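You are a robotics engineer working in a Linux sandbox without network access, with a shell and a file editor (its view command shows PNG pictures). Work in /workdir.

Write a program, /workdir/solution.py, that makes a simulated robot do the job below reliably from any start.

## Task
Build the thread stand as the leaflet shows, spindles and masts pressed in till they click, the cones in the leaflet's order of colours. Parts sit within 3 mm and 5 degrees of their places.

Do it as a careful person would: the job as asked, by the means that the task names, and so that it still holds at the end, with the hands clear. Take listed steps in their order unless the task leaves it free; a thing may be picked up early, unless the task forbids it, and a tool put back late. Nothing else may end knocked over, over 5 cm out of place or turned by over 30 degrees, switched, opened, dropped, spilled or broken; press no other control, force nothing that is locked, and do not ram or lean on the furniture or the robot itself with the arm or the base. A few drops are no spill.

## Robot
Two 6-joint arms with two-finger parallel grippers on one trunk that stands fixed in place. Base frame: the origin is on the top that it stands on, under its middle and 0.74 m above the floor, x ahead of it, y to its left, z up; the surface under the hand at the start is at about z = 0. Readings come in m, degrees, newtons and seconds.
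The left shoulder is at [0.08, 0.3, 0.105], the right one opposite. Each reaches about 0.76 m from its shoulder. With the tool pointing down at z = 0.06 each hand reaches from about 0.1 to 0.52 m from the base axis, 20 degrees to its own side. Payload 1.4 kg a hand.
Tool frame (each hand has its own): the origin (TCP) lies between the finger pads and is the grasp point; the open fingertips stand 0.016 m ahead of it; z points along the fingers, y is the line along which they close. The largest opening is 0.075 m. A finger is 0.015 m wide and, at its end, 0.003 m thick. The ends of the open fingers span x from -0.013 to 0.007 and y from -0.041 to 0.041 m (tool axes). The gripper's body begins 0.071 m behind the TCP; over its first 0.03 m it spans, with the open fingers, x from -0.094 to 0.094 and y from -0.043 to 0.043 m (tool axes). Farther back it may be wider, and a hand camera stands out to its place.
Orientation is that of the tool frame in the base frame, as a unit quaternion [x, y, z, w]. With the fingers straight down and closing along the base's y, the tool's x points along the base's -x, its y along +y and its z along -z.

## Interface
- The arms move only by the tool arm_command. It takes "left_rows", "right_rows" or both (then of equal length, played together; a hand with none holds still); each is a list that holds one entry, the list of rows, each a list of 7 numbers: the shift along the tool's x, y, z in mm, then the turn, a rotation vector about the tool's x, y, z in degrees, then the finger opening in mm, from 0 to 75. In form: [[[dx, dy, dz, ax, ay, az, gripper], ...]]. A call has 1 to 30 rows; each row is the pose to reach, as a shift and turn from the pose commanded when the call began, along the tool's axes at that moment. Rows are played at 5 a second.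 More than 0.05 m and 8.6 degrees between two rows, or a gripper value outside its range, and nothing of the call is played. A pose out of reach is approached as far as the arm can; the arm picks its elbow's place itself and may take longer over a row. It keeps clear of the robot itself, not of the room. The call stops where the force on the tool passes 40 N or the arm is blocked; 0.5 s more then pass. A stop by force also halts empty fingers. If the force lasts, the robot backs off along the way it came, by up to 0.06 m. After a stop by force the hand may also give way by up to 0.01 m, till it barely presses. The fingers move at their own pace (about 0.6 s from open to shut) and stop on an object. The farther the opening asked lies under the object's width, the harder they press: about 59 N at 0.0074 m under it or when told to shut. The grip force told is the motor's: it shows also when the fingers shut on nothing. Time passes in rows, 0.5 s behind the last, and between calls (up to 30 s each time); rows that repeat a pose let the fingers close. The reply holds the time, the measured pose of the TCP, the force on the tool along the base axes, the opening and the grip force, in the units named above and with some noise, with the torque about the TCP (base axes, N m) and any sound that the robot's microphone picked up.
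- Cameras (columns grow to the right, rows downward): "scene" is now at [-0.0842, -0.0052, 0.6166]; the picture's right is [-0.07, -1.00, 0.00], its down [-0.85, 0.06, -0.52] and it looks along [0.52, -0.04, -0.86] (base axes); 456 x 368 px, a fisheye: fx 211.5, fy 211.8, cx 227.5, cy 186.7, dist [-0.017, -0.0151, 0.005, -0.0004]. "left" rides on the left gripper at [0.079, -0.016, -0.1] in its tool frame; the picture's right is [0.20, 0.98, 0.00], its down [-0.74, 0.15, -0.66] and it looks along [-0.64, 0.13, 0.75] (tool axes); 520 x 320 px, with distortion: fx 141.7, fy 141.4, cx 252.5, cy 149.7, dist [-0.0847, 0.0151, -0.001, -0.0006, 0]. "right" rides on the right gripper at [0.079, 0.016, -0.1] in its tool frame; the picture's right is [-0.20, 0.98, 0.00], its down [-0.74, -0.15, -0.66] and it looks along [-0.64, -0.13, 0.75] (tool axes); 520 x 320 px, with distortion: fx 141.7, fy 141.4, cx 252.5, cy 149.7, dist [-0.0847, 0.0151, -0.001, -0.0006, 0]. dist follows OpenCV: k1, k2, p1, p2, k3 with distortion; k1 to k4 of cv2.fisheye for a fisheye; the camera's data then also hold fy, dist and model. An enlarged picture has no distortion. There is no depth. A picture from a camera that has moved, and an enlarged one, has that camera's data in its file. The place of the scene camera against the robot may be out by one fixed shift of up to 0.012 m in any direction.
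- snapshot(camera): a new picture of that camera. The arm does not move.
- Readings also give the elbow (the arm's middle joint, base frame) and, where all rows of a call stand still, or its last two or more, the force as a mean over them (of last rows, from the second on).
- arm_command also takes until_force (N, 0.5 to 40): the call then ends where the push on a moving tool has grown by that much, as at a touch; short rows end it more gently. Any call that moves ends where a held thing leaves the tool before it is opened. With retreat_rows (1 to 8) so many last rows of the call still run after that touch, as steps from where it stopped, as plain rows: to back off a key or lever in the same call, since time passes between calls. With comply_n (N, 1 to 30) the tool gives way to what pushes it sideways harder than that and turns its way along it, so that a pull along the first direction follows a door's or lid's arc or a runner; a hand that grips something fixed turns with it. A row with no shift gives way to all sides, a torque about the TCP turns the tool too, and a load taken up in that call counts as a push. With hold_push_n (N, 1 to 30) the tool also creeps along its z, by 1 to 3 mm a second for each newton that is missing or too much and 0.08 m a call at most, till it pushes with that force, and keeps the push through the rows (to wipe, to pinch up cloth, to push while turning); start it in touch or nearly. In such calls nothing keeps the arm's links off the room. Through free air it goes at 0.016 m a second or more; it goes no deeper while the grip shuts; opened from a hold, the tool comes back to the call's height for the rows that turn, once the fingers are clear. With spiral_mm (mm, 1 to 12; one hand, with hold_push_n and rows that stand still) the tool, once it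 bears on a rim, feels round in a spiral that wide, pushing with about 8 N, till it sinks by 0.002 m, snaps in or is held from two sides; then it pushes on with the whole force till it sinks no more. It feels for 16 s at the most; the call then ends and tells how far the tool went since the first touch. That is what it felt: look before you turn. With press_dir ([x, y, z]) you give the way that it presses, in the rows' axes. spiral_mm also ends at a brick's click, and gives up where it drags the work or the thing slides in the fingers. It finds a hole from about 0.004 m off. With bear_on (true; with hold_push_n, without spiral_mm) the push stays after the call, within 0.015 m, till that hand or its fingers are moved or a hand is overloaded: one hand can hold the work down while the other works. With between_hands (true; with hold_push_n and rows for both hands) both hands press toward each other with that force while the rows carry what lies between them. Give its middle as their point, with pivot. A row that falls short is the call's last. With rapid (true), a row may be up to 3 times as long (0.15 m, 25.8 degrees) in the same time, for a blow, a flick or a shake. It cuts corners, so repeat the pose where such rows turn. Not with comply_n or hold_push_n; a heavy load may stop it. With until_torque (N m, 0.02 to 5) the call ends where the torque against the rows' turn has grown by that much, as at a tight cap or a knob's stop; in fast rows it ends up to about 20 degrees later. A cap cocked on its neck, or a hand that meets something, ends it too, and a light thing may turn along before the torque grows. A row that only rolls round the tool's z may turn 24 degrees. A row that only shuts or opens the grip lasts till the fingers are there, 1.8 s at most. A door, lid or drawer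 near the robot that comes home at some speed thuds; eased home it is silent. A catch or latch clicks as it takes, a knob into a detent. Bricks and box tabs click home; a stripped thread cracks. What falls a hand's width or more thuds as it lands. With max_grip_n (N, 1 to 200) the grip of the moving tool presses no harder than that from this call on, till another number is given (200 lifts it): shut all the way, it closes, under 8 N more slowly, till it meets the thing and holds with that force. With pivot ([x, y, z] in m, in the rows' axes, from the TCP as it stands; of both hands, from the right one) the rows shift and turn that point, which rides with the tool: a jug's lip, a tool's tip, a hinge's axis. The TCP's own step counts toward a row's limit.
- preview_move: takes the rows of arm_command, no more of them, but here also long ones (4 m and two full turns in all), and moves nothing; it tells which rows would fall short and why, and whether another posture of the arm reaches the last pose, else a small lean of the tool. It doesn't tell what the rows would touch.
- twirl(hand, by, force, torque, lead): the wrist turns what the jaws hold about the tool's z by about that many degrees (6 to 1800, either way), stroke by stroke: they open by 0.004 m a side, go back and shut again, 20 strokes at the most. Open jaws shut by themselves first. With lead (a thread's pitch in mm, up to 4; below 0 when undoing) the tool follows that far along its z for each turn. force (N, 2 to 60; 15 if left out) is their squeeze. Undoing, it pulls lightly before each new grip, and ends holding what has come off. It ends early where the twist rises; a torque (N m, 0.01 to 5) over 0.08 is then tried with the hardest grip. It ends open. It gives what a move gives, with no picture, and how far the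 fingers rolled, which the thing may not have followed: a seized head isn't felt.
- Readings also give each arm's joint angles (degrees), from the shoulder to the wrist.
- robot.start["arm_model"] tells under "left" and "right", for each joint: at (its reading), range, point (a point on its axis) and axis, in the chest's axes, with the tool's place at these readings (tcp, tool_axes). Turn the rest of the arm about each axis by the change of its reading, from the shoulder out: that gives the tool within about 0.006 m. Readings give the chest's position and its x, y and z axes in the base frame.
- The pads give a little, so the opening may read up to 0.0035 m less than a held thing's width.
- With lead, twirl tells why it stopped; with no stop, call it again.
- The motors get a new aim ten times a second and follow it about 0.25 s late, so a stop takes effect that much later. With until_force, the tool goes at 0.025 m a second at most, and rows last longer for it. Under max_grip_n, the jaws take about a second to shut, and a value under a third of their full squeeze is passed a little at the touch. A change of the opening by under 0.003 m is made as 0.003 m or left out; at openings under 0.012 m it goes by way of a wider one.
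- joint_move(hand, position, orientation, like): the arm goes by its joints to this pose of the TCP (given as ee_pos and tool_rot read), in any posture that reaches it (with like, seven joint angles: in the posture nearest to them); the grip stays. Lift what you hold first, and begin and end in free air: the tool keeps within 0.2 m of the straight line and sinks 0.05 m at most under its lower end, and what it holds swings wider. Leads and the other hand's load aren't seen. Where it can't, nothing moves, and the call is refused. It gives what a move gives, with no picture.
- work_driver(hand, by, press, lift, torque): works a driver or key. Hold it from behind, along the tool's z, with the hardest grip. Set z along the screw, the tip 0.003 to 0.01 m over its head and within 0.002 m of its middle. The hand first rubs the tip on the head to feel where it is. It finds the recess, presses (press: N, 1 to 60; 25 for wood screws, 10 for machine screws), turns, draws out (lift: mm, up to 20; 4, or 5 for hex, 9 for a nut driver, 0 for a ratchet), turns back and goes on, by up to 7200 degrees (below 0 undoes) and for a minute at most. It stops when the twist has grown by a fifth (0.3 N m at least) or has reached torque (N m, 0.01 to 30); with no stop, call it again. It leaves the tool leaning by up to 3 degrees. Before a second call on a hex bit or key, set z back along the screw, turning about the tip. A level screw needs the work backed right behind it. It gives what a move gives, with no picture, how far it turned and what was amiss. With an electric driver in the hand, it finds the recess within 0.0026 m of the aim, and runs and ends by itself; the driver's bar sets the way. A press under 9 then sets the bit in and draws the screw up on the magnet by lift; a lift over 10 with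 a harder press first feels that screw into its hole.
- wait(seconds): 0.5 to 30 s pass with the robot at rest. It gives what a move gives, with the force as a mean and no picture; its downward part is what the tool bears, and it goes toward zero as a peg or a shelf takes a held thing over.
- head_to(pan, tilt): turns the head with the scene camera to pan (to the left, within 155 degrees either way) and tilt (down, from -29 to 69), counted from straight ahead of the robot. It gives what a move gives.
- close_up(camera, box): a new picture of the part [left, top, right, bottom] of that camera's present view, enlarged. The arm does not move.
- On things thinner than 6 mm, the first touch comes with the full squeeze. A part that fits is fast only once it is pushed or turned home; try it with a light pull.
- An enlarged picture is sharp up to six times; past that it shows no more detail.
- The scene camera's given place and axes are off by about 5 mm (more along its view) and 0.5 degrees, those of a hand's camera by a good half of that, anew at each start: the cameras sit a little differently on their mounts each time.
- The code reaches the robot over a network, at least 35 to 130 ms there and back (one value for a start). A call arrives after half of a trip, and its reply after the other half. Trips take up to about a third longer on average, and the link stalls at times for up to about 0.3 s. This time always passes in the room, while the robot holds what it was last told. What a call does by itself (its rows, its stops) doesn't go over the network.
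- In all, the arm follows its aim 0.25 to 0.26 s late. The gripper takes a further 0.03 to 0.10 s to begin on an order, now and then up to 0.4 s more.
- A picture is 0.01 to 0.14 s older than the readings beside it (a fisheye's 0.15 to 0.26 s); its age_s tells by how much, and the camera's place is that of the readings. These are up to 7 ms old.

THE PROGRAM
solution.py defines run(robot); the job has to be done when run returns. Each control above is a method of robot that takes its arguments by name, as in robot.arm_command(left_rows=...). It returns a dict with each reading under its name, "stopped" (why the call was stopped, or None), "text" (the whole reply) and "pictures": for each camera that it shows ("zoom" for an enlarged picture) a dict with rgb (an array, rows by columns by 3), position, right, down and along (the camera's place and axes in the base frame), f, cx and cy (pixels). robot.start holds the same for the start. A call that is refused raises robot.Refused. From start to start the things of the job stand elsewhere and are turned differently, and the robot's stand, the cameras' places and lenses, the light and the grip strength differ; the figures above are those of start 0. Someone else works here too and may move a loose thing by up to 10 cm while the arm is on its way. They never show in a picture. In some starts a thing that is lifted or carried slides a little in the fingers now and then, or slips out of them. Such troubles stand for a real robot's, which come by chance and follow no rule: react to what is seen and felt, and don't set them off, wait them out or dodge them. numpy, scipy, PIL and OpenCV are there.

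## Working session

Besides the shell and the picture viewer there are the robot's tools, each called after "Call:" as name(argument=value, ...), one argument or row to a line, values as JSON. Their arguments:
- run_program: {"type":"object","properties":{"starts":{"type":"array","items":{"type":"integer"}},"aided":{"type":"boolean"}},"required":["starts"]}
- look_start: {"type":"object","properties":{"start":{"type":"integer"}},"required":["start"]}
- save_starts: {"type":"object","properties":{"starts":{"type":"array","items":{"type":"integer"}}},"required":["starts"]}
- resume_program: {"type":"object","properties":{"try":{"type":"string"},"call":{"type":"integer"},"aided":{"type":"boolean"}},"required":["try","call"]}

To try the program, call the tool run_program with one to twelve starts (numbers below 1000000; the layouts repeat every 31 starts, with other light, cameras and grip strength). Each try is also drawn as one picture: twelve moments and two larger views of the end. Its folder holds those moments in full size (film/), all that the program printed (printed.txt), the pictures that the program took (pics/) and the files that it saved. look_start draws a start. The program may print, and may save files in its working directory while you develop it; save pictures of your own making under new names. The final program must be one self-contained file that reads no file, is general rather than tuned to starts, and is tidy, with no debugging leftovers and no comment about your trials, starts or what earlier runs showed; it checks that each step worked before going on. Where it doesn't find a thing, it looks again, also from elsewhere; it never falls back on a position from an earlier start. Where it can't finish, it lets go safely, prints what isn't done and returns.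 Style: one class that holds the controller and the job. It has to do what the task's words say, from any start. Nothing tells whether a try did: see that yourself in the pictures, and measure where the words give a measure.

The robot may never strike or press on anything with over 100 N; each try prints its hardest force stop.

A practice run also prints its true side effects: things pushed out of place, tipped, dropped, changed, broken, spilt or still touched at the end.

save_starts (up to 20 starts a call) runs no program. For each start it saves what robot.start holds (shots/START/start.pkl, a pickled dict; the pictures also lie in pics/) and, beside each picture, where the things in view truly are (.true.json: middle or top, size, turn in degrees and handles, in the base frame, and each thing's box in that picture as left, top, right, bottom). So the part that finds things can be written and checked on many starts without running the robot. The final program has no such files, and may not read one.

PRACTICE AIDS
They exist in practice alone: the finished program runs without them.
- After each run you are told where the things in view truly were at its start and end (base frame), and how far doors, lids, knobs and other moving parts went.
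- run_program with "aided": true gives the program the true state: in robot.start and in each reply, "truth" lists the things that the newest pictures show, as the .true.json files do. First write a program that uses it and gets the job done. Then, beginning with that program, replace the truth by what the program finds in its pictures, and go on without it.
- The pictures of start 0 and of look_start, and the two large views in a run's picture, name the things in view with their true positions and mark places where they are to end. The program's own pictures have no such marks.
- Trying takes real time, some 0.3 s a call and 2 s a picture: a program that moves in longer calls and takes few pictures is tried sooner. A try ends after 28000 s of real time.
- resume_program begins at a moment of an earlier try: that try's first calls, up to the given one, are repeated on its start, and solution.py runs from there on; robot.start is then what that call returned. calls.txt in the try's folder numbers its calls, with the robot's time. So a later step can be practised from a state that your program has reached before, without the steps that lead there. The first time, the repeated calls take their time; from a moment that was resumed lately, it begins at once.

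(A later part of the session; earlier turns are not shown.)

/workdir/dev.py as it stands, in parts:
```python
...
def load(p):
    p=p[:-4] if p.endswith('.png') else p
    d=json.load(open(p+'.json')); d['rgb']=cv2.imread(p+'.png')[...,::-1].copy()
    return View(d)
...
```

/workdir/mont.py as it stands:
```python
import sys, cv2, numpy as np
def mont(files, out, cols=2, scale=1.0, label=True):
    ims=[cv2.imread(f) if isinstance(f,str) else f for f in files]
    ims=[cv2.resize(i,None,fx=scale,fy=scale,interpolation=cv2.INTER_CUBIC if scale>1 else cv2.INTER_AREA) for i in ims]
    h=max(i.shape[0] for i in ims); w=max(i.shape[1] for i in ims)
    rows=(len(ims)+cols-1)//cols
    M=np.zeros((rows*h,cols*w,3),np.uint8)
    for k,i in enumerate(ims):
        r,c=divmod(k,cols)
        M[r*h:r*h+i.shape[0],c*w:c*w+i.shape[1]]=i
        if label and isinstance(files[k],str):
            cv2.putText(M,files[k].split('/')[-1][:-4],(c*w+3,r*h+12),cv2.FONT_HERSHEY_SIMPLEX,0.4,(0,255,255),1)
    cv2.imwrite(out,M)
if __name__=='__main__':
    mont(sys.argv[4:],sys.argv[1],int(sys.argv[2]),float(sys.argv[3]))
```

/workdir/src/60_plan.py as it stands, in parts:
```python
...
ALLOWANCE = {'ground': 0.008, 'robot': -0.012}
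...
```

```bash
cd /workdir && for s in 10 7; do sed -n '/FILL spindle 1/,$p' runs/011_start$s/log.txt | grep -v 'reg True' | head -34 | cut -c1-170; done
```

```text
  56 === FILL spindle 1 steel
  58 plan spindle [ 241.  -345.7   70.5] 3.5s cost 1.5 right grip [ 0.  0. 82.] | take 0.9 p[ 241.3 -345.9  102. ] hd -72 tilt 14 open 30 | put 0.0 p[368.3  19.6  96. ] h
  59   travel right p[ 241.3 -345.9  172. ] hd -72 tilt 14 err [-2.2 -0.4  0.8] 0.1s
  60   reg False [0. 0. 0.] 1
  62    fit spindle steel d [-0.2  0.2  0.1] [ 0.1  0.1 -0. ] match 0.52 seen 0.69 nv 2 c [ 240.9 -345.6   70.6] lean 0.7 TRUE err [-1.  -0.2 -0.4] tilt 0
  63   glide [ 241.2 -345.9  154.6] err [ 0.1 -0.1  0.6] F [ 1.7 -0.9  1.3] w 29.6
  64   glide [ 241.2 -345.9  102.1] err [0.1 1.1 1.4] F [ 1.4 -0.7  0.9] w 29.6
  64   settle 0 [-0.1 -1.1 -1.4]
  65   fingers 4.6
  66   glide [ 239.3 -345.5  143.2] err [-0.8  0.  -1. ] F [-1.3  0.1 -2.1] w 4.6
  68   travel right p[367.3  18.6 131.1] hd 50 tilt 15 err [-1.9 -3.4 -0.8] 1.2s
  70   reg False [0. 0. 0.] 1
  72    fit spindle steel d [1.  1.8 3. ] [ 0.6 -0.2  0.1] match 0.71 seen 0.55 nv 2 c [367.3  17.2 100.8] lean 0.4 TRUE err [-3.5 -0.4  1.8] tilt 1
  73   glide [366.6  17.7 114. ] err [-2.  -1.5 -1.6] F [-0.3 -0.2  0.4] w 4.6
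  74   reg False [0. 0. 0.] 1
  76    fit spindle steel d [-1.  -0.9 -0.5] [-0.3  0.4  0. ] match 0.64 seen 0.54 nv 2 c [365.7  17.8  82.4] lean 0.8 TRUE err [-5.  -0.9  1.4] tilt 0
  81   settle 5 [ 0.1 -0.   2. ]
  82   reg False [0. 0. 0.] 1
  84    fit spindle steel d [0.1 0.1 1.4] [ 0.1 -0.1 -0. ] match 0.63 seen 0.54 nv 2 c [368.2  19.8  83.9] lean 0.1 TRUE err [-4.5 -0.8  2.9] tilt 1
  85   glide [367.2  18.2 100.1] err [-0.1 -0.4 11.3] F [0.8 1.6 5.8] w 4.6
  86    wiggle 1.6627942251048466
  87    wiggle 1.6381078150724129
  88   glide [367.2  18.2 117.1] err [ 0.  -0.5 -0.5] F [-2.7 -2.1 -1.3] w 4.6
  90   reg False [0. 0. 0.] 1
  92    fit spindle steel d [ 0.7  0.6 -0.4] [-0. -0. -0.] match 0.69 seen 0.53 nv 2 c [369.   19.8  87.6] lean 0.1 TRUE err [-3.8 -0.9  2.6] tilt 1
  93   reg False [0. 0. 0.] 1
  95    fit spindle steel d [0. 0. 0.] [0. 0. 0.] match 0.68 seen 0.53 nv 2 c [369.   19.8  87.6] lean 0.1 TRUE err [-3.8 -0.9  2.6] tilt 1
  97   settle 2 [-0.2 -0.4 -1.9]
  98   reg False [0. 0. 0.] 1
 100    fit spindle steel d [-0.4 -0.3  1. ] [-0.   0.1  0.1] match 0.66 seen 0.53 nv 2 c [368.4  19.9  87.4] lean 0.5 TRUE err [-3.4 -0.7  3.4] tilt 0
 101   glide [366.7  17.8  99.5] err [-0.7  0.2 11.7] F [1.8 2.6 6.2] w 4.6
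 102    wiggle 2.514794145341323
 103    wiggle 2.3190388630309187
 104   glide [366.7  17.8 116.5] err [-0.8 -0.7  1. ] F [-0.8 -1.3  0. ] w 4.6
  59 === FILL spindle 1 steel
  61 plan spindle [ 235.9 -353.2   70.5] 3.6s cost 1.4 right grip [ 0.  0. 82.] | take 0.8 p[ 236.1 -353.4  102. ] hd -71 tilt 15 open 30 | put 0.0 p[358.5  13.2  96. ] h
  62   travel right p[ 229.8 -335.6  174.6] hd -71 tilt 15 err [-2.3 -0.2  0.9] 0.1s
  63   reg False [0. 0. 0.] 0
  65    fit spindle steel d [-0.   0.1  0.1] [ 0.  0. -0.] match 0.55 seen 0.69 nv 2 c [ 235.9 -353.2   70.6] lean 0.5 TRUE err [-0.9  0.1 -0.4] tilt 0
  66   glide [ 231.4 -340.1  156.6] err [-1.3  1.5  1.5] F [1.7 0.7 1.3] w 30.2
  67   glide [ 236.1 -353.4  102.1] err [-0.5  0.6  0.6] F [-0.8 -0.6  0.6] w 30.2
  67   settle 0 [ 0.5 -0.6 -0.6]
  68   fingers 4.7
  69   glide [ 233.5 -352.7  142.2] err [-0.9  0.1 -0.3] F [-0.4  0.8 -2.2] w 4.7
  70   travel right p[357.3  11.8 130. ] hd 50 tilt 15 err [2.4 1.3 1.9] 2.3s
  72   reg False [0. 0. 0.] 0
  74    fit spindle steel d [-3.9 -4.6  3.5] [ 0.   0.1 -0. ] match 0.61 seen 0.57 nv 2 c [357.4  10.2 103.8] lean 0.6 TRUE err [-2.6 -0.1  4.8] tilt 1
  75   glide [361.   16.4 112.5] err [-0.7 -1.2  1. ] F [ 0.3 -0.5  0.3] w 4.7
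  76   reg False [0. 0. 0.] 0
  78    fit spindle steel d [-0.2 -0.1 -1.9] [ 0.1 -0.2 -0. ] match 0.65 seen 0.58 nv 2 c [357.5  11.9  83.6] lean 0.2 TRUE err [-3.5 -0.4  2.6] tilt 1
  83   settle 5 [-0.  -0.5 -0.5]
  84   reg False [0. 0. 0.] 0
  86    fit spindle steel d [0.8 0.6 0.7] [ 0.4 -0.4 -0. ] match 0.62 seen 0.58 nv 2 c [358.6  13.8  85.7] lean 1.0 TRUE err [-2.4 -0.4  3.7] tilt 1
  88   settle 2 [ 0.4 -0.1  0.1]
  89   reg False [0. 0. 0.] 0
  91    fit spindle steel d [-0.5 -0.4 -1.9] [-0.3  0.4 -0. ] match 0.66 seen 0.60 nv 2 c [357.4  12.9  82.6] lean 0.2 TRUE err [-2.6 -0.4  2.6] tilt 1
  99   settle 8 [ 2.2  1.6 -1.8]
 100   reg False [0. 0. 0.] 0
 102    fit spindle steel d [ 0.6  0.6 -0.6] [ 0.3 -0.2 -0. ] match 0.64 seen 0.60 nv 2 c [356.7  12.   85.7] lean 0.4 TRUE err [-1.3 -0.2  0.7] tilt 1
 110   settle 8 [ 0.3 -0.5 -0.6]
 111   glide [361.   16.4 103.2] err [0.4 0.  9.5] F [1.  2.8 5.1] w 4.7
 112    wiggle -0.15518912551605624
 113    wiggle 0.4132059255625009
 114   glide [361.   16.4 120.2] err [-0.6 -0.7  0.3] F [-3.5 -4.7 -3.4] w 4.7
 116   reg False [0. 0. 0.] 0
 118    fit spindle steel d [-0.2 -0.2  0.3] [-0.1  0.1 -0. ] match 0.63 seen 0.59 nv 2 c [357.9  12.5  89.1] lean 0.3 TRUE err [-2.1 -0.7  1.1] tilt 0
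 119   glide [361.   16.4 115.9] err [-1.7 -1.8 -1.9] F [1.4 1.5 0.3] w 4.7
 120   reg False [0. 0. 0.] 0
```

```bash
cd /workdir && grep -E 'wiggle|FILL|HITCH|END|TEXT|track' runs/011_start2/log.txt | cut -c1-100 | awk '{printf "%s | ", $0}' | tr -s ' '; echo; for s in 11 12; do grep -E 'wiggle|FILL|HITCH|TEXT|track' runs/011_start$s/log.txt | cut -c1-100 | awk '{printf "%s | ", $0}' | tr -s ' '; echo; done
```

```text
 55 === FILL spindle 1 steel | 106 === FILL spindle 2 steel | 134 TEXT ['heard: snap'] None | 139 === FILL spindle 3 steel | 165 wiggle -2.7345560259103845 | 166 wiggle -2.4555346269257416 | 182 TEXT ['heard: snap'] None | 186 === FILL spindle 4 steel | 216 TEXT ['heard: snap'] None | 220 === FILL spindle 5 steel | 269 === FILL holder 1 black | 301 === FILL holder 2 black | 333 === FILL holder 3 black | 362 === FILL holder 4 black | 396 === FILL holder 5 black | 426 === FILL cone 1 red | 458 === FILL cone 2 yellow | 491 === FILL cone 3 blue | 525 === FILL cone 4 white | 560 === FILL cone 5 green | 592 === FILL mast 1 steel | 632 TEXT ['heard: snap'] None | 637 === FILL mast 2 steel | 666 wiggle -3.00812121908492 | 667 wiggle -8.04284074271744 | 670 TEXT ['heard: snap'] None | 674 === FILL the guide bar navy | 742 END stand base [ -9.5 0. -12. ] 0 | 742 END cone holder [-1.5 0. 25. ] 0 | 742 END machine cone [ 6.5 119. 55. ] 14 | 742 END cone holder [-1.5 58. 25. ] 0 | 742 END machine cone [-2.5 58. 52. ] 0 | 742 END cone holder [ -0.5 -58. 25. ] 0 | 742 END machine cone [-2.5 0. 52. ] 0 | 742 END cone holder [ 0.5 120. 29. ] 14 | 742 END machine cone [ -1.5 -59. 52. ] 0 | 742 END cone holder [ -1.5 -116. 25. ] 0 | 742 END machine cone [ -0.5 -116. 52. ] 0 | 742 END guide bar [ -1.5 1. 140. ] 0 | 742 END spindle [-0.5 58. 35. ] 0 | 742 END spindle [-0.5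 0. 35. ] 0 | 
 54 === FILL spindle 1 steel | 91 wiggle -2.6505853003862256 | 92 wiggle -2.742276882618812 | 107 wiggle -2.837170759950741 | 108 wiggle -2.9345493044870263 | 125 TEXT ['heard: snap'] None | 129 === FILL spindle 2 steel | 163 TEXT ['heard: snap'] None | 167 === FILL spindle 3 steel | 196 wiggle -1.9219987414755693 | 197 wiggle -1.9205181031812515 | 209 TEXT ['heard: snap'] None | 214 === FILL spindle 4 steel | 240 wiggle -1.9980178267101358 | 241 wiggle -1.891337878660984 | 263 TEXT ['heard: snap'] None | 268 === FILL spindle 5 steel | 300 TEXT ['heard: snap'] None | 305 === FILL holder 1 black | 336 === FILL holder 2 black | 368 === FILL holder 3 black | 394 === FILL holder 4 black | 424 === FILL holder 5 black | 456 === FILL cone 1 red | 484 === FILL cone 2 yellow | 494 TEXT ['stopped in row 5 (left hand): the held thing left the tool; the commanded pose is now | 494 HITCH in play the left arm stopped: stopped in row 5 (left hand): the held thing left the tool; | 
 58 === FILL spindle 1 steel | 90 TEXT ['heard: snap'] None | 95 === FILL spindle 2 steel | 121 wiggle -0.5502115713938025 | 122 wiggle -0.6337473274713865 | 139 wiggle 0.16098899907132846 | 140 wiggle 0.09124238419252961 | 158 wiggle -0.9493563078050578 | 159 wiggle -1.012474949712475 | 177 TEXT ['heard: snap'] None | 181 === FILL spindle 3 steel | 212 wiggle 0.3537344246610665 | 213 wiggle 0.4631124215229008 | 223 wiggle 0.18435239874374432 | 224 wiggle 0.02529569024088829 | 234 wiggle 1.2286548005247262 | 235 wiggle 1.1882701360265564 | 254 TEXT ['heard: snap'] None | 258 === FILL spindle 4 steel | 286 TEXT ['heard: snap'] None | 290 === FILL spindle 5 steel | 314 TEXT ['heard: snap'] None | 318 === FILL holder 1 black | 350 === FILL holder 2 black | 393 === FILL holder 3 black | 410 TEXT ['stopped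 in row 8 (right hand): the held thing left the tool; the commanded pose is no | 410 HITCH in play the right arm stopped: stopped in row 8 (right hand): the held thing left the too | 
```

```bash
cd /workdir && sed -n '60,171p' src/30_base.py; ls runs/011_start10/pics | sed -n '1,3p;140,150p'; sed -n '/FILL spindle 1/,/FILL spindle 2/p' runs/011_start2/log.txt | tail -22 | cut -c1-150
```

```text
        i, j = ndimage.center_of_mass(weight)
        marks.append([xs[r - pad] + i * step, ys[c - pad] + j * step, number])
    return np.array(marks, float).reshape(-1, 3)


def match_marks(marks, reach):
    """Pairs (mark, model mark) under the likeliest shift, turn and scale of the pattern."""
    seen, model = marks[:, 0] + 1j * marks[:, 1], BASE_MARKS[:, 0] + 1j * BASE_MARKS[:, 1]
    alike = (marks[:, 2:] > 0) == IS_NUMBER
    i, j = np.nonzero(alike & (abs(seen[:, None] - model) < reach))
    if len(i) == 0:
        return []
    a, b = np.triu_indices(len(i), 1)
    apart = abs(model[j[a]] - model[j[b]]) > 0.05
    a, b = a[apart], b[apart]
    scale = (seen[i[a]] - seen[i[b]]) / (model[j[a]] - model[j[b]])
    a, scale = np.r_[a, np.arange(len(i))], np.r_[scale, np.ones(len(i))]
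    near = abs(scale - 1) < min(0.04 + 3 * reach, 0.3)
    a, scale = a[near], scale[near]
    guess = seen[i[a], None] + scale[:, None] * (model - model[j[a], None])
    miss = np.where(alike, abs(seen[:, None] - guess[:, None, :]), 1.0)
    slack = min(0.002 + reach / 8, 0.007)
    score = np.clip(1 - (miss.min(1) / slack) ** 2 / 2, 0, 1).sum(1) - 0.8 * abs(guess - model).mean(1) / reach
    miss = miss[np.argmax(score)]
    return [(miss[:, m].argmin(), m) for m in range(len(model)) if miss[:, m].min() < 1.4 * slack]


def base_edges(view, frame, reach):
    """Points on the outline of the pale top: model points, their outward normals, where they are seen."""
    eye = apply(inverse(frame), view.eye)
    along, across = np.arange(-0.162, 0.163, 0.012), np.arange(-0.055, 0.04, 0.01)
    sides = [(grid([BASE_FRONT], along)[0], [-1, 0, 0], 0)]
    if eye[0] < BASE_BACK:
        sides.append((grid([BASE_BACK], along)[0], [1, 0, 0], 2))
    sides += [(grid(across, [s * BASE_HALF])[:, 0], [0, s, 0], 2) for s in (1, -1) if s * eye[1] < BASE_HALF]
    found = []
    for points, normal, channel in sides:
        normal = np.array(normal, float)
        strip = np.linspace(-0.004, 0.004, 9)[:, None, None] * np.cross(UP, normal)
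        for p in points:
            uv = view.project(apply(frame, np.array([p, p + 0.001 * normal, p + 0.001 * np.cross(UP, normal)])))
            tangent = unit(uv[2] - uv[0])
            pixel = 0.001 / max(abs((uv[1] - uv[0]) @ [-tangent[1], tangent[0]]), 1e-3)
            if pixel > 0.004:
                continue
            half = int(min(reach / pixel, 12) * 2) + 7
            offsets = np.arange(-half, half + 1) * pixel / 2
            P = apply(frame, p + strip + offsets[:, None] * normal)
            if not view.shows(P).all():
                continue
            rgb = view.sample(P).mean(0)
            level = rgb[:, channel]
            k = 6 + int(np.argmax(level[4:-8] - level[8:-4]))
            inside, outside = level[k - 6:k - 3].mean(), level[k + 4:k + 7].mean()
            if outside > 0.85 * inside or inside < 50 or not 0.66 < pale_ratio(rgb[k - 5]) < 1.15:
                continue
            share = np.clip((level[k - 4:k + 5] - outside) / (inside - outside), 0, 1).sum()
            found.append((p, normal, p + normal * (offsets[k - 4] + (share - 0.5) * pixel / 2)))
    return found


class Sighting:
    """Features of the base seen in one picture; `view` holds the camera pose that fits them."""

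    def __init__(self, view, frame, pairs, marks, edges):
        self.view, self.marks, self.edges = view, len(pairs), len(edges)
        self.which = [m for _, m in pairs]
        self.model = np.array([BASE_MARKS[m] for _, m in pairs] * 2 + [e[0] for e in edges]).reshape(-1, 3)
        seen = [[*marks[i, :2], 0] for i, _ in pairs] * 2 + [e[2] for e in edges]
        self.uv = view.project(apply(frame, np.array(seen).reshape(-1, 3)))
        normals = [[1.0, 0.0]] * len(pairs) + [[0.0, 1.0]] * len(pairs)
        for p, normal, _ in edges:
            a, b = view.project(apply(frame, np.array([p, p + 0.001 * np.cross(UP, normal)])))
            normals.append(unit([a[1] - b[1], b[0] - a[0]]) * 0.6)
        self.normals = np.array(normals).reshape(-1, 2)

    def misses(self, camera, frame):
        """Pixels between the features and where this camera pose puts them."""
        self.view.T, kept = camera, self.view.T
        miss = ((self.view.project(apply(frame, self.model)) - self.uv) * self.normals).sum(1)
        self.view.T = kept
        return miss

    def information(self, frame):
        """How well these features fix the camera's pose (inverse covariance of a nudge)."""
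        miss = self.misses(self.view.T, frame)
        J = np.array([self.misses(nudged(self.view.T, 1e-4 * e), frame) - miss for e in np.eye(6)]).T / 1e-4
        J = J[abs(miss) < 0.8] / 0.25
        return J.T @ J


def sight_base(view, frame, reach):
    """Registers the picture on the base, expected at `frame` within `reach` metres. None if it isn't seen."""
    start, sighting = view.T, None
    spread = np.array([reach / 2] * 3 + [reach * 2.5] * 3)
    for rounds_left in (2, 1, 0)[reach < 0.012:]:
        marks = dark_marks(view, frame, reach + 0.006, 0.001 if reach > 0.012 else 0.0005)
        pairs = match_marks(marks, reach)
        edges = base_edges(view, frame, reach) if reach < 0.012 else []
        if len(pairs) < (4 if reach >= 0.012 else 1):
            return None
        sighting = Sighting(view, frame, pairs, marks, edges)
        now = difference(view.T, start)
        for scale in (3.0, 0.4):
            now = least_squares(lambda x: np.r_[sighting.misses(nudged(start, x), frame), 0.3 * x / spread],
                                now, x_scale=0.01, loss='cauchy', f_scale=scale, max_nfev=25).x
        sighting.view = view = view.moved(nudged(start, now))
        reach = 0.003 if reach < 0.012 else 0.008
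    miss = abs(sighting.misses(view.T, frame))
    sighting.inliers = int((miss < 0.8).sum())
    sighting.error = float(np.median(miss))
    return sighting if sighting.inliers >= max(8, 0.5 * len(miss)) else None
000_left.json
000_left.png
000_right.json
128_zoom.png
129_zoom.json
129_zoom.png
133_zoom.json
133_zoom.png
134_zoom.json
134_zoom.png
135_zoom.json
135_zoom.png
145_zoom.json
145_zoom.png
  83   reg False [0. 0. 0.] 1
  85    fit spindle steel d [-0.4  0.3 -5. ] [ 0.   0.7 -0.1] match 0.72 seen 0.55 nv 2 c [365.8  19.6  77.8] lean 0.9 TRUE err [ 0.6  0.2 -7.2] tilt 
  86   glide [362.8  16.  117. ] err [ 0.5 -1.5 -5.4] F [ 0.3  0.4 -2.2] w 4.7
  87   settle 1 [-0.5  0.2  1.9]
  88   reg False [0. 0. 0.] 1
  90    fit spindle steel d [-0.3 -0.2  2.3] [ 0.7 -0.7  0.1] match 0.61 seen 0.53 nv 2 c [365.6  18.5  84.9] lean 0.8 TRUE err [-1.7  0.1 -5.1] tilt 
  91   glide [364.1  17.2 101.8] err [-0.6  0.3  3.9] F [0.5 0.2 1.9] w 4.7
  92    press [-0.3 -1.   9.9] F [-0.5 -0.8  5.5] w 4.7
  93    press [-0.2 -1.9  9.1] F [-1.1  1.2  7.8] w 4.7
  94    press [-0.  -2.4  8.5] F [ 0.6  1.8 11.5] w 4.7
  95    press [-0.4 -2.8  7.7] F [ 1.2  0.8 15.3] w 4.7
  96    press [-1.  -3.1  7.1] F [-0.5  0.6 18.7] w 4.7
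  97    press [-1.4 -4.1  6.3] F [-0.6 -1.  20.9] w 4.7
  98    press [-2.5 -5.9  4.4] F [-1.6 -0.3 22.7] w 4.7
  99    press [-3.3 -7.   0.9] F [-0.5  0.6 25.5] w 4.7
 100    press [-3.1 -7.6 -1.3] F [-0.7  1.2 30.4] w 4.7
 101    press [-3.5 -7.9 -2.4] F [ 0.9  0.8 34.3] w 4.7
 102    press [ 1.3 -3.3  8.5] F [-2.6 -2.4  4.2] w 4.7
 103   fingers 29.7
 104   glide [350.7  -1.7 166.6] err [-0.2  0.7 -3.4] F [-1.3 -1.1 -1.6] w 29.7
 106   travel right p[   8.4 -667.3  288.7] hd -98 tilt 33 err [ 0.3 -1.   0.3] 0.2s
 106 === FILL spindle 2 steel
```

```bash
cd /workdir && ls runs/011_start10/pics/*.png | awk -F/ '{printf "%s ",$4}' | cut -c1-900; sed -n '68,75p' runs/011_start10/calls.txt | cut -c1-150
```

```text
000_left.png 000_right.png 000_scene.png 004_zoom.png 009_zoom.png 013_scene.png 014_zoom.png 015_zoom.png 016_zoom.png 017_zoom.png 018_zoom.png 019_zoom.png 020_zoom.png 021_zoom.png 022_zoom.png 023_zoom.png 024_zoom.png 025_zoom.png 026_zoom.png 027_zoom.png 028_zoom.png 029_zoom.png 030_zoom.png 031_zoom.png 032_zoom.png 033_zoom.png 035_zoom.png 036_zoom.png 037_zoom.png 038_zoom.png 039_zoom.png 042_zoom.png 044_zoom.png 047_zoom.png 049_zoom.png 056_zoom.png 058_zoom.png 061_zoom.png 063_zoom.png 067_zoom.png 068_zoom.png 071_zoom.png 072_zoom.png 073_zoom.png 082_zoom.png 083_zoom.png 084_zoom.png 085_zoom.png 087_zoom.png 088_zoom.png 089_zoom.png 096_zoom.png 097_zoom.png 098_zoom.png 104_zoom.png 105_zoom.png 106_zoom.png 107_zoom.png 108_zoom.png 109_zoom.png 110_zoom.png 114_zoom.png 115_zoom.png 116_zoom.png 122_zoom.png 123_zoom.png 124_zoom.png 125_zoom.png 127_zoom.png 
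68 103.7 s arm_command
69 103.9 s close_up
70 104.1 s close_up
71 104.3 s close_up
72 104.4 s close_up
73 105.8 s arm_command
74 105.9 s close_up
75 106.1 s close_up
```

```bash
cd /workdir && python3 mont.py view/a.jpg 3 1 runs/011_start10/pics/0{56,63,71,83,87}_zoom.png runs/011_start10/pics/084_zoom.png
```

```text
(no output)
```

View /workdir/view/a.jpg

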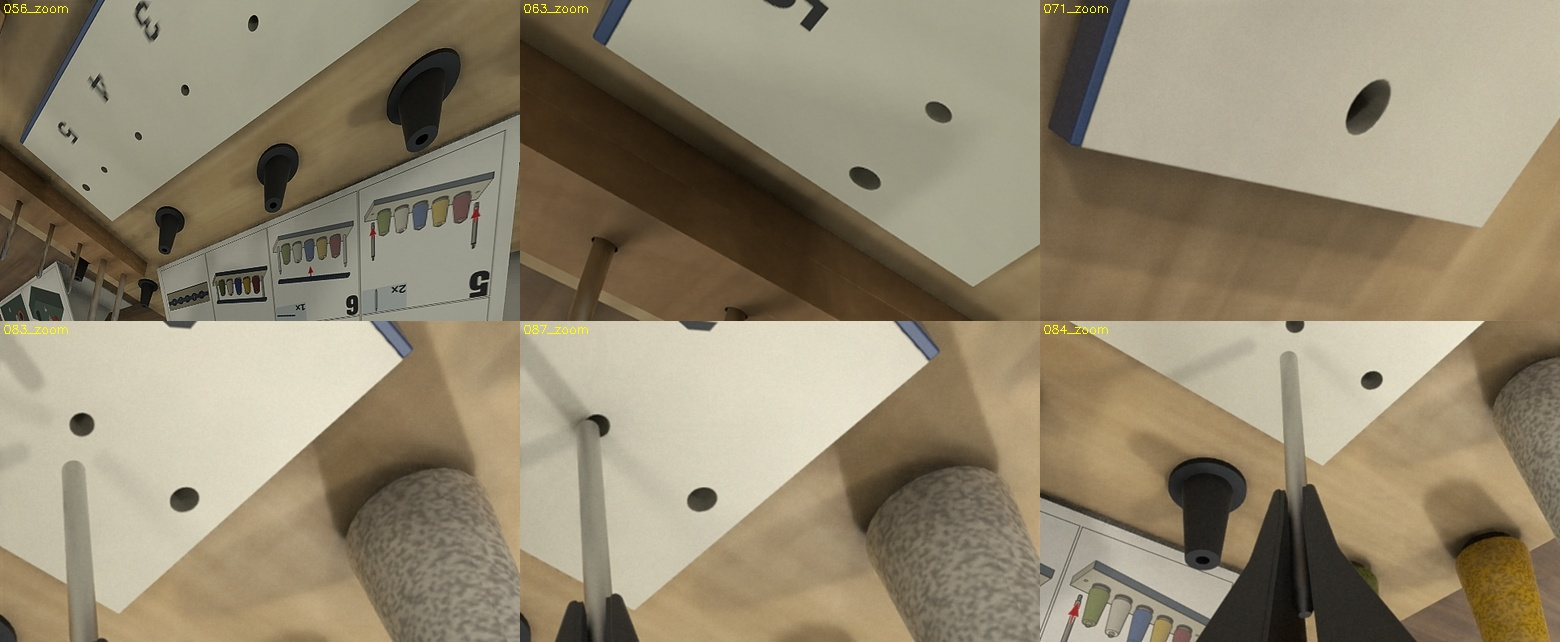

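```bash
cd /workdir && sed -n '/FILL spindle 2/,/FILL spindle 3/p' runs/011_start12/log.txt | grep -E 'plan|reg|fit|wig|glide' | sed -n '1p;7,40p' | sed -e 's/spindle steel//' -e 's/TRUE err//' | cut -c1-150; sed -n '/FILL holder 2/,$p' runs/011_start12/log.txt | grep -E 'plan|FILL|fit|wig|glide|fing|trav|TEXT' | sed -e 's/holder black//' -e 's/TRUE err//' | cut -c1-170;  sed -n '/FILL cone 2/,$p' runs/011_start11/log.txt | head -12| cut -c1-170
```

```text
  97 plan spindle [ 268.6 -391.    70.5] 0.2s cost 0.4 right grip [ 0.  0. 66.] | take 0.2 p[ 268.7 -391.1   86. ] hd 1 tilt 15 open 30 | put 0.1 p[35
 108   reg True [0.1 0.4 0.4] 0
 110    fit  d [ 0.5  0.2 -0.8] [ 0.2 -0.4 -0. ] match 0.69 seen 0.47 nv 2 c [354.  -84.8  98.9] lean 0.4  [-1.9 -0.1  0.9] tilt 0
 111   glide [354.1 -83.9 100.5] err [-0.  -1.2  0.7] F [0.  0.6 1.3] w 4.6
 112   reg True [-0.4  0.1 -0.1] 1
 114    fit  d [ 0.5  0.2 -0.7] [ 0.  -0.1  0.1] match 0.66 seen 0.47 nv 2 c [354.3 -84.6  84.4] lean 0.2  [-2.6  0.2  0.4] tilt 0
 117   reg True [-0.   0.1 -0.3] 1
 119    fit  d [0. 0. 0.] [0. 0. 0.] match 0.71 seen 0.46 nv 2 c [354.3 -84.1  83.5] lean 0.2  [-2.6 -0.3  0.5] tilt 0
 120   glide [353.7 -84.1  88.2] err [0.8 0.7 8.2] F [1.2 1.  7.7] w 4.6
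 121    wiggle -0.5502115713938025
 122    wiggle -0.6337473274713865
 123   glide [353.7 -84.1 105.2] err [-0.8 -0.8 -1.9] F [0.6 0.6 0.6] w 4.6
 125   reg True [ 0.5 -0.5 -0.1] 2
 127    fit  d [-0.3 -0.1  0.4] [-0.2  0.4 -0.1] match 0.68 seen 0.46 nv 2 c [354.5 -84.7  86.9] lean 1.0  [-2.3  0.1 -0.1] tilt 1
 128   reg True [ 0. -0.  0.] 1
 130    fit  d [0. 0. 0.] [0. 0. 0.] match 0.68 seen 0.47 nv 2 c [354.6 -84.7  87. ] lean 0.9  [-2.3  0.1 -0. ] tilt 1
 135   reg True [-0.1  0.6  0.4] 3
 137    fit  d [-0.4 -0.2  0.2] [-0.   0.1 -0.1] match 0.69 seen 0.48 nv 2 c [354.  -83.8  83.9] lean 0.5  [-1.9 -0.1  0.9] tilt 0
 138   glide [353.9 -84.   87.6] err [0.4 0.4 9.5] F [0.8 1.5 6.9] w 4.6
 139    wiggle 0.16098899907132846
 140    wiggle 0.09124238419252961
 141   glide [353.9 -84.  104.6] err [-1.7 -0.7 -2.5] F [-2.2 -1.8 -1.5] w 4.6
 143   reg True [ 0.  -0.2 -0.1] 1
 145    fit  d [ 0.7  0.3 -0.5] [ 0.2 -0.3 -0. ] match 0.70 seen 0.47 nv 2 c [353.4 -84.4  85.4] lean 0.0  [-2.5  0.3  0.4] tilt 0
 146   reg True [-0.1  0.  -0. ] 1
 148    fit  d [0. 0. 0.] [0. 0. 0.] match 0.70 seen 0.47 nv 2 c [353.3 -84.4  85.4] lean 0.0  [-2.6 -0.6  0.4] tilt 0
 154   reg True [ 0.3 -0.3  0. ] 3
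 156    fit  d [ 0.4  0.2 -0.6] [ 0.  -0.1  0.1] match 0.69 seen 0.48 nv 2 c [354.9 -84.3  83.3] lean 0.3  [-2.  -0.5 -0.7] tilt 1
 157   glide [353.2 -84.2  88.7] err [ 1.1 -0.5  8. ] F [1.9 0.3 7.8] w 4.6
 158    wiggle -0.9493563078050578
 159    wiggle -1.012474949712475
 160   glide [353.2 -84.2 105.7] err [-0.8 -0.8 -1.5] F [-2.7 -2.1 -2.1] w 4.6
 162   reg True [ 0.3 -0.4  0.1] 1
 164    fit  d [-0. -0.  0.] [-0.2  0.4  0.1] match 0.68 seen 0.48 nv 2 c [354.1 -84.8  87.2] lean 0.3  [-1.8 -0.  -0.8] tilt 0
 165   reg True [0. 0. 0.] 0
 350 === FILL holder 2 black
 352 plan holder [473.3  40.9  30.9] 2.3s cost 2.9 left grip [ 0.  0. 34.] | take 0.0 p[473.2  40.9  39.9] hd -29 tilt 30 open 47 | put 1.9 p[354.5 -83.7  64. ] hd -71 ti
 354   travel left p[440.2  59.6 104.6] hd -29 tilt 30 err [-0.5  1.5 -3.3] 1.2s
 357    fit  d [ 1.8  0.3 -2. ] [ 0.8 -1.1  0. ] match 0.48 seen 0.91 nv 2 c [474.6  40.9  28.9] lean 1.8  [ 1.4 -0.1 -2.1] tilt 0
 358   glide [449.6  54.7  86.4] err [-0.3  0.8  2. ] F [-2.3  2.1 -0.4] w 47.0
 359   glide [474.3  40.7  37.9] err [-0.9  0.6  1.5] F [-2.9  1.6 -1. ] w 47.0
 360   fingers 19.0
 361   glide [475.2  40.6  79.8] err [-0.9  1.1 -7.4] F [-0.8  0.1 -1.6] w 19.0
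 362   travel left p[354.8 -84.5 165.9] hd -71 tilt 30 err [ 1.6  0.5 -4.4] 0.1s
 366    fit  d [-2.3  5.   0.9] [-0.2  0.7  0. ] match 0.66 seen 0.67 nv 2 c [354.  -77.3 149.9] lean 1.7  [-0.9 -0.5 -0.1] tilt 3
 367   glide [356.7 -89.6 151.1] err [ 0.4  0.4 -5.7] F [ 2.9 -3.1  2. ] w 19.0
 370    fit  d [-0.3  0.5  0.5] [-0.1  0.2  0. ] match 0.66 seen 0.66 nv 2 c [355.6 -82.8 136.5] lean 0.8  [-1.3  0.  -0.5] tilt 2
 371   glide [356.9 -90.2 150.6] err [-0.2  0.4 -4.1] F [ 1.5 -2.6  0.2] w 19.0
 376    fit  d [ 0.2 -0.5 -0.3] [-0.5 -0.2  0.1] match 0.62 seen 0.66 nv 2 c [355.3 -84.3 140.4] lean 0.5  [-0.6  0.5 -0.6] tilt 1
 387    fit  d [-0.   0.2  0.2] [ 0.1 -0.1  0.1] match 0.60 seen 0.66 nv 2 c [354.5 -83.4 142.2] lean 0.6  [-0.4  0.4 -0.8] tilt 1
 388   glide [356.9 -90.1 137.6] err [-0.3  1.  -3.1] F [ 2.  -2.8  0.4] w 18.9
 389   glide [356.9 -90.1  65.6] err [-0.8 -1.  -1.4] F [ 0.8 -2.6  3.2] w 18.0
 390   fingers 47.0
 391   glide [343.8 -55.5 129.1] err [-1.6 -2.2 -2.5] F [ 0.  -1.4 -0.2] w 47.0
 393   travel left p[  8.4 667.3 288.7] hd 98 tilt 33 err [-1.3 -1.9 -2.1] 1.2s
 393 === FILL holder 3 black
 395 plan holder [ 453.6 -146.3   30.5] 6.4s cost 2.5 right grip [ 0.  0. 42.] | take 0.3 p[ 453.5 -146.3   47.5] hd 59 tilt 15 open 45 | put 1.6 p[ 353.9 -141.7   72. ] 
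 397   travel right p[ 443.4 -163.   119.9] hd 59 tilt 15 err [ 3.3 -3.6 -0.9] 0.5s
 400    fit  d [-1.8  0.7  1.8] [0.4 0.2 0. ] match 0.59 seen 0.98 nv 2 c [ 451.9 -145.7   32.3] lean 0.4  [-1.4  0.1  1.3] tilt 0
 401   glide [ 444.2 -158.4  103.6] err [ 1.  -0.3 -1.6] F [3.4 0.4 1.2] w 44.2
 402   glide [ 451.8 -145.8   49.3] err [ 0.3 -0.5  2.9] F [-0.2 -1.1  0.1] w 44.2
 408   fingers 20.2
 409   glide [ 451.7 -146.    87.2] err [ 0.  -0.5 -1.4] F [-1.1 -0.4 -1.1] w 20.2
 410    TEXT ['stopped in row 8 (right hand): the held thing left the tool; the commanded pose is now the measured one'] stopped in row 8 (right hand): the held thing lef
    self.travel(arm, shifted(way.T, way.carry))
  File "solution.py", line 1247, in travel
 484 === FILL cone 2 yellow
 486 plan cone [301.  329.7  54.1] 0.9s cost 0.8 left grip [ 0.  0. 66.] | take 0.0 p[301.1 329.7  72.6] hd 10 tilt 20 open 60 | put 0.5 p[327.9 154.  100. ] hd -48 tilt 
 487   travel left p[276.2 325.3 143.2] hd 10 tilt 20 err [0.9 2.1 0.2] 0.2s
 488   reg True [0.2 0.1 1.1] 8
 490    fit cone yellow d [-0.4 -0.4  0.7] [ 0.1 -0.1 -0. ] match 0.56 seen 0.45 nv 2 c [300.5 329.2  54.8] lean 0.2 TRUE err [-2.8 -0.7  0.8] tilt 0
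 491   glide [281.9 325.9 126.3] err [ 0.5 -0.2 -0.1] F [-0.5  1.1  0.6] w 60.0
 492   glide [300.6 329.2  73.3] err [ 0.4 -0.9 -1.7] F [ 0.9 -0.8  0.7] w 60.0
 492   settle 0 [-0.4  0.9  1.7]
 493   fingers 37.7
 494    TEXT ['stopped in row 5 (left hand): the held thing left the tool; the commanded pose is now the measured one'] stopped in row 5 (left hand): the held thing left 
 494 HITCH in play the left arm stopped: stopped in row 5 (left hand): the held thing left the tool; the commanded pose is now the measured one
 494 Traceback (most recent call last):
```

```bash
cd /workdir && sed -n '/FILL mast 1/,$p' runs/011_start2/log.txt | grep -v -E 'END|FILL|p\[   8' | sed -e 's/mast steel//' -e 's/TRUE err//' -e 's/bar navy//' | grep -E 'plan|press|snap|wig|reg False' | cut -c1-170;  sed -n '/FILL the guide/,$p' runs/011_start2/log.txt | grep -v -E 'END|FILL|p\[   8' | sed -e 's/TRUE err//' -e 's/bar navy//' | cut -c1-150 | tail -42
```

```text
 594 plan mast [ 456.7 -344.9  104. ] 0.3s cost 0.6 right grip [  0.   0. 115.] | take 0.0 p[ 457.  -345.2  135. ] hd 3 tilt 24 open 35 | put 0.0 p[365.1  58.3 127. ] hd 
 596   reg False [0. 0. 0.] 4
 605   reg False [0. 0. 0.] 4
 609   reg False [0. 0. 0.] 4
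 620   reg False [0. 0. 0.] 4
 626   reg False [0. 0. 0.] 4
 630    press [-0.6 -0.9  4.6] F [-0.3 -2.3  1.9] w 10.0
 631    press [ 0.  -2.   1.5] F [-0.2 -0.9  6.6] w 10.0
 632    TEXT ['heard: snap'] None
 632    press [-0.6 -2.8 -3.6] F [ 1.4  2.6 11. ] w 10.0
 633    press [ 0.2 -0.9 -1.5] F [1.3 1.3 2.4] w 10.0
 639 plan mast [ 498.6 -344.1  104. ] 0.9s cost 1.4 right grip [  0.   0. 135.] | take 0.0 p[ 499.2 -344.7  155. ] hd -7 tilt 24 open 35 | put 0.3 p[ 370.  -251.7  147. ]
 640   reg False [0. 0. 0.] 4
 666    wiggle -3.00812121908492
 667    wiggle -8.04284074271744
 668    press [-0.5 -0.4  5.2] F [1.2 0.  3.6] w 9.7
 669    press [-0.7 -1.5  2.9] F [ 2.   0.4 11.1] w 9.7
 670    TEXT ['heard: snap'] None
 670    press [-1.9 -1.8 -2.3] F [ 1.8  0.  12.2] w 9.7
 671    press [ 0.5 -0.8 -1.1] F [-1.   0.2  2. ] w 9.7
 676 plan bar [212.1 -69.6  14.4] 6.0s cost 6.6 left grip [ -0.  -34.7  14.2] | take 0.8 p[197.8 -38.   22.8] hd -64 tilt 35 open 46 | put 2.7 p[367.  -61.9 176.2] hd -89
 679   reg False [0. 0. 0.] 1
 689   reg False [0. 0. 0.] 1
 693   reg False [0. 0. 0.] 1
 704   reg False [0. 0. 0.] 1
 714   reg False [0. 0. 0.] 1
 726   reg False [0. 0. 0.] 1
 676 plan bar [212.1 -69.6  14.4] 6.0s cost 6.6 left grip [ -0.  -34.7  14.2] | take 0.8 p[197.8 -38.   22.8] hd -64 tilt 35 open 46 | put 2.7 p[367. 
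 678   travel left p[178.8   0.2  84.5] hd -64 tilt 35 err [0.5 0.2 0.1] 0.9s
 679   reg False [0. 0. 0.] 1
 681    fit  d [-1.2 -0.4  1. ] [-2.7 -4.2 -1.9] match 0.73 seen 0.82 nv 2 c [210.4 -69.7  15.4] lean 5.9  [ 1.9  1.3 -1.6] tilt 4
 681    fit  d [-3.3 -0.8  8.8] [-4.2 11.3 -0.6] match 0.52 seen 0.83 nv 2 c [208.8 -70.2  24.5] lean 79.6  [0.2 0.8 7.5] tilt 4
 681    fit  d [-2.1  0.2  1. ] [-2.7 -4.2 -1.9] match 0.73 seen 0.82 nv 2 c [210.4 -69.7  15.4] lean 174.1  [ 1.9  1.3 -1.6] tilt 4
 681    fit  d [-3.2 -0.6 11.4] [-4.2 11.3 -0.6] match 0.52 seen 0.83 nv 2 c [208.8 -70.2  24.5] lean 100.4  [0.2 0.8 7.5] tilt 4
 682   glide [182.4  -8.6  67.5] err [ 1.1  1.  -0.3] F [-0.1 -0.5  1.7] w 45.2
 683   glide [196.7 -37.3  21.2] err [-0.9  1.8 -1.5] F [-0.8  2.   0.8] w 45.2
 684   settle 1 [-0.6 -1.3  0.9]
 685   fingers 21.5
 686   glide [196.5 -38.2  60.9] err [ -0.5   5.7 -13.5  -1.2   6.   -4.2] F [ 0.4  0.  -2. ] w 21.5
 687   travel left p[367.1 -62.7 211.9] hd -89 tilt 35 err [-0.8  2.2 -1.7] 0.2s
 689   reg False [0. 0. 0.] 1
 691    fit  d [ 1.  -0.4  1.7] [0.4 0.3 0.7] match 0.79 seen 0.41 nv 2 c [367.9 -94.9 203.6] lean 1.2  [-0.1 -0.3  0.6] tilt 2
 692   glide [366.4 -62.2 195.9] err [  1.3   3.  -14.5  -0.8   2.8  -7. ] F [ 3.9 -2.8  1.7] w 21.5
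 693   reg False [0. 0. 0.] 1
 694    fit  d [-0.2 -1.5 -0.6] [-0.1  0.1 -0.1] match 0.82 seen 0.77 nv 1 c [367.8 -95.4 178.6] lean 1.6  [ 0.8 -0.8 -0.4] tilt 2
 695   glide [366.4 -60.7 196.6] err [  1.    2.1 -10.2  -0.6   2.   -5. ] F [ 2.  -2.2 -0.7] w 21.5
 703   settle 8 [-0.6 -0.2  0.2 -0.6 -0.2  0.2]
 704   reg False [0. 0. 0.] 1
 705    fit  d [-0.4 -0.5  0.3] [-0.4  0.3 -0.4] match 0.83 seen 0.77 nv 1 c [367.9 -97.  190.1] lean 0.5  [ 1.8 -0.4 -0.9] tilt 1
 713   settle 8 [-0.8 -0.2  3.  -0.5 -0.2  1.7]
 714   reg False [0. 0. 0.] 1
 716    fit  d [ 0.   0.6 -0.5] [0.2 0.1 0.1] match 0.75 seen 0.46 nv 2 c [368.4 -96.  187.2] lean 0.9  [ 1.4 -0.4  0.2] tilt 2
 717   glide [366.5 -60.8 196.8] err [  0.2   1.1 -12.5   0.2   1.1  -7.1] F [ 2.4 -2.   0.3] w 21.5
 725   settle 8 [-0.2 -0.   0.9  0.1 -0.   0.4]
 726   reg False [0. 0. 0.] 1
 727    fit  d [ 0.6 -0.3  0.2] [0.3 0.3 0.3] match 0.81 seen 0.77 nv 1 c [368.3 -97.  189.5] lean 0.6  [ 1.2 -1.4 -0.5] tilt 1
 735   settle 8 [-0.5 -0.8  2.   0.  -0.8  0.2]
 736   glide [366.1 -60.4 183.4] err [-0.4  0.9 -9.1 -0.5  0.9 -5.7] F [ 2.6 -2.5  1.3] w 21.5
 737   glide [366.1 -60.4 175.4] err [ 0.   0.5  0.  -0.1  0.5  0.6] F [ 2.9 -1.8  3.2] w 21.5
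 738   fingers 45.5
 739   glide [365.1 -16.6 237. ] err [-0.8 -1.2 -2. ] F [-2.7  1.9 -3.6] w 45.5
 741   travel left p[  8.4 667.3 288.7] hd 98 tilt 33 err [-1.  -0.3  1.4] 0.3s
 742 done ['spindle 1', 'spindle 5']
```

```bash
cd /workdir
python3 - <<'E'
import json,glob
for f in sorted(glob.glob('/workdir/runs/011_start2/pics/*_zoom.json'))[-60:]:
    d=json.load(open(f)); print(f[-13:-10],round(d['f']),round(d['position'][2],2),end=' | ')
E
ls runs/011_start2/dbg | tail -3
```

```text
620 871 0.62 | 621 351 0.22 | 622 336 0.22 | 623 1701 0.62 | 625 353 0.21 | 626 330 0.21 | 627 1701 0.62 | 633 345 0.21 | 634 330 0.21 | 635 1701 0.62 | 641 871 0.62 | 642 260 0.62 | 644 987 0.26 | 645 358 0.26 | 646 1701 0.62 | 652 871 0.62 | 653 618 0.22 | 654 267 0.22 | 655 1701 0.62 | 657 614 0.21 | 658 270 0.21 | 659 1701 0.62 | 669 603 0.2 | 670 270 0.2 | 671 1701 0.62 | 675 599 0.21 | 676 270 0.21 | 677 1701 0.62 | 687 871 0.62 | 688 260 0.62 | 690 384 0.28 | 691 1701 0.62 | 697 871 0.62 | 698 311 0.24 | 699 299 0.24 | 700 1701 0.62 | 702 307 0.23 | 703 306 0.23 | 705 1701 0.62 | 712 309 0.23 | 713 304 0.23 | 714 1701 0.62 | 725 871 0.62 | 726 260 0.62 | 729 382 0.13 | 730 262 0.13 | 731 898 0.62 | 739 871 0.62 | 740 1448 0.25 | 741 1552 0.25 | 742 787 0.62 | 744 1428 0.23 | 745 814 0.62 | 755 1425 0.24 | 756 803 0.62 | 765 1422 0.24 | 766 1552 0.24 | 767 803 0.62 | 777 1422 0.24 | 778 803 0.62 | 0705_087_bar.jpg
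0716_088_bar.jpg
0727_089_bar.jpg
```

```bash
cd /workdir && python3 - <<'E'
import cv2,numpy as np
a=cv2.imread('runs/011_start2/pics/642_zoom.png'); b=cv2.imread('runs/011_start2/pics/641_zoom.png'); c=cv2.imread('runs/011_start2/pics/731_zoom.png')
cv2.imwrite('view/a.jpg',np.hstack([cv2.resize(x,None,fx=1.3,fy=1.3,interpolation=cv2.INTER_CUBIC) for x in (a,b,c)]),[1,92])
E
```

```text
(no output)
```

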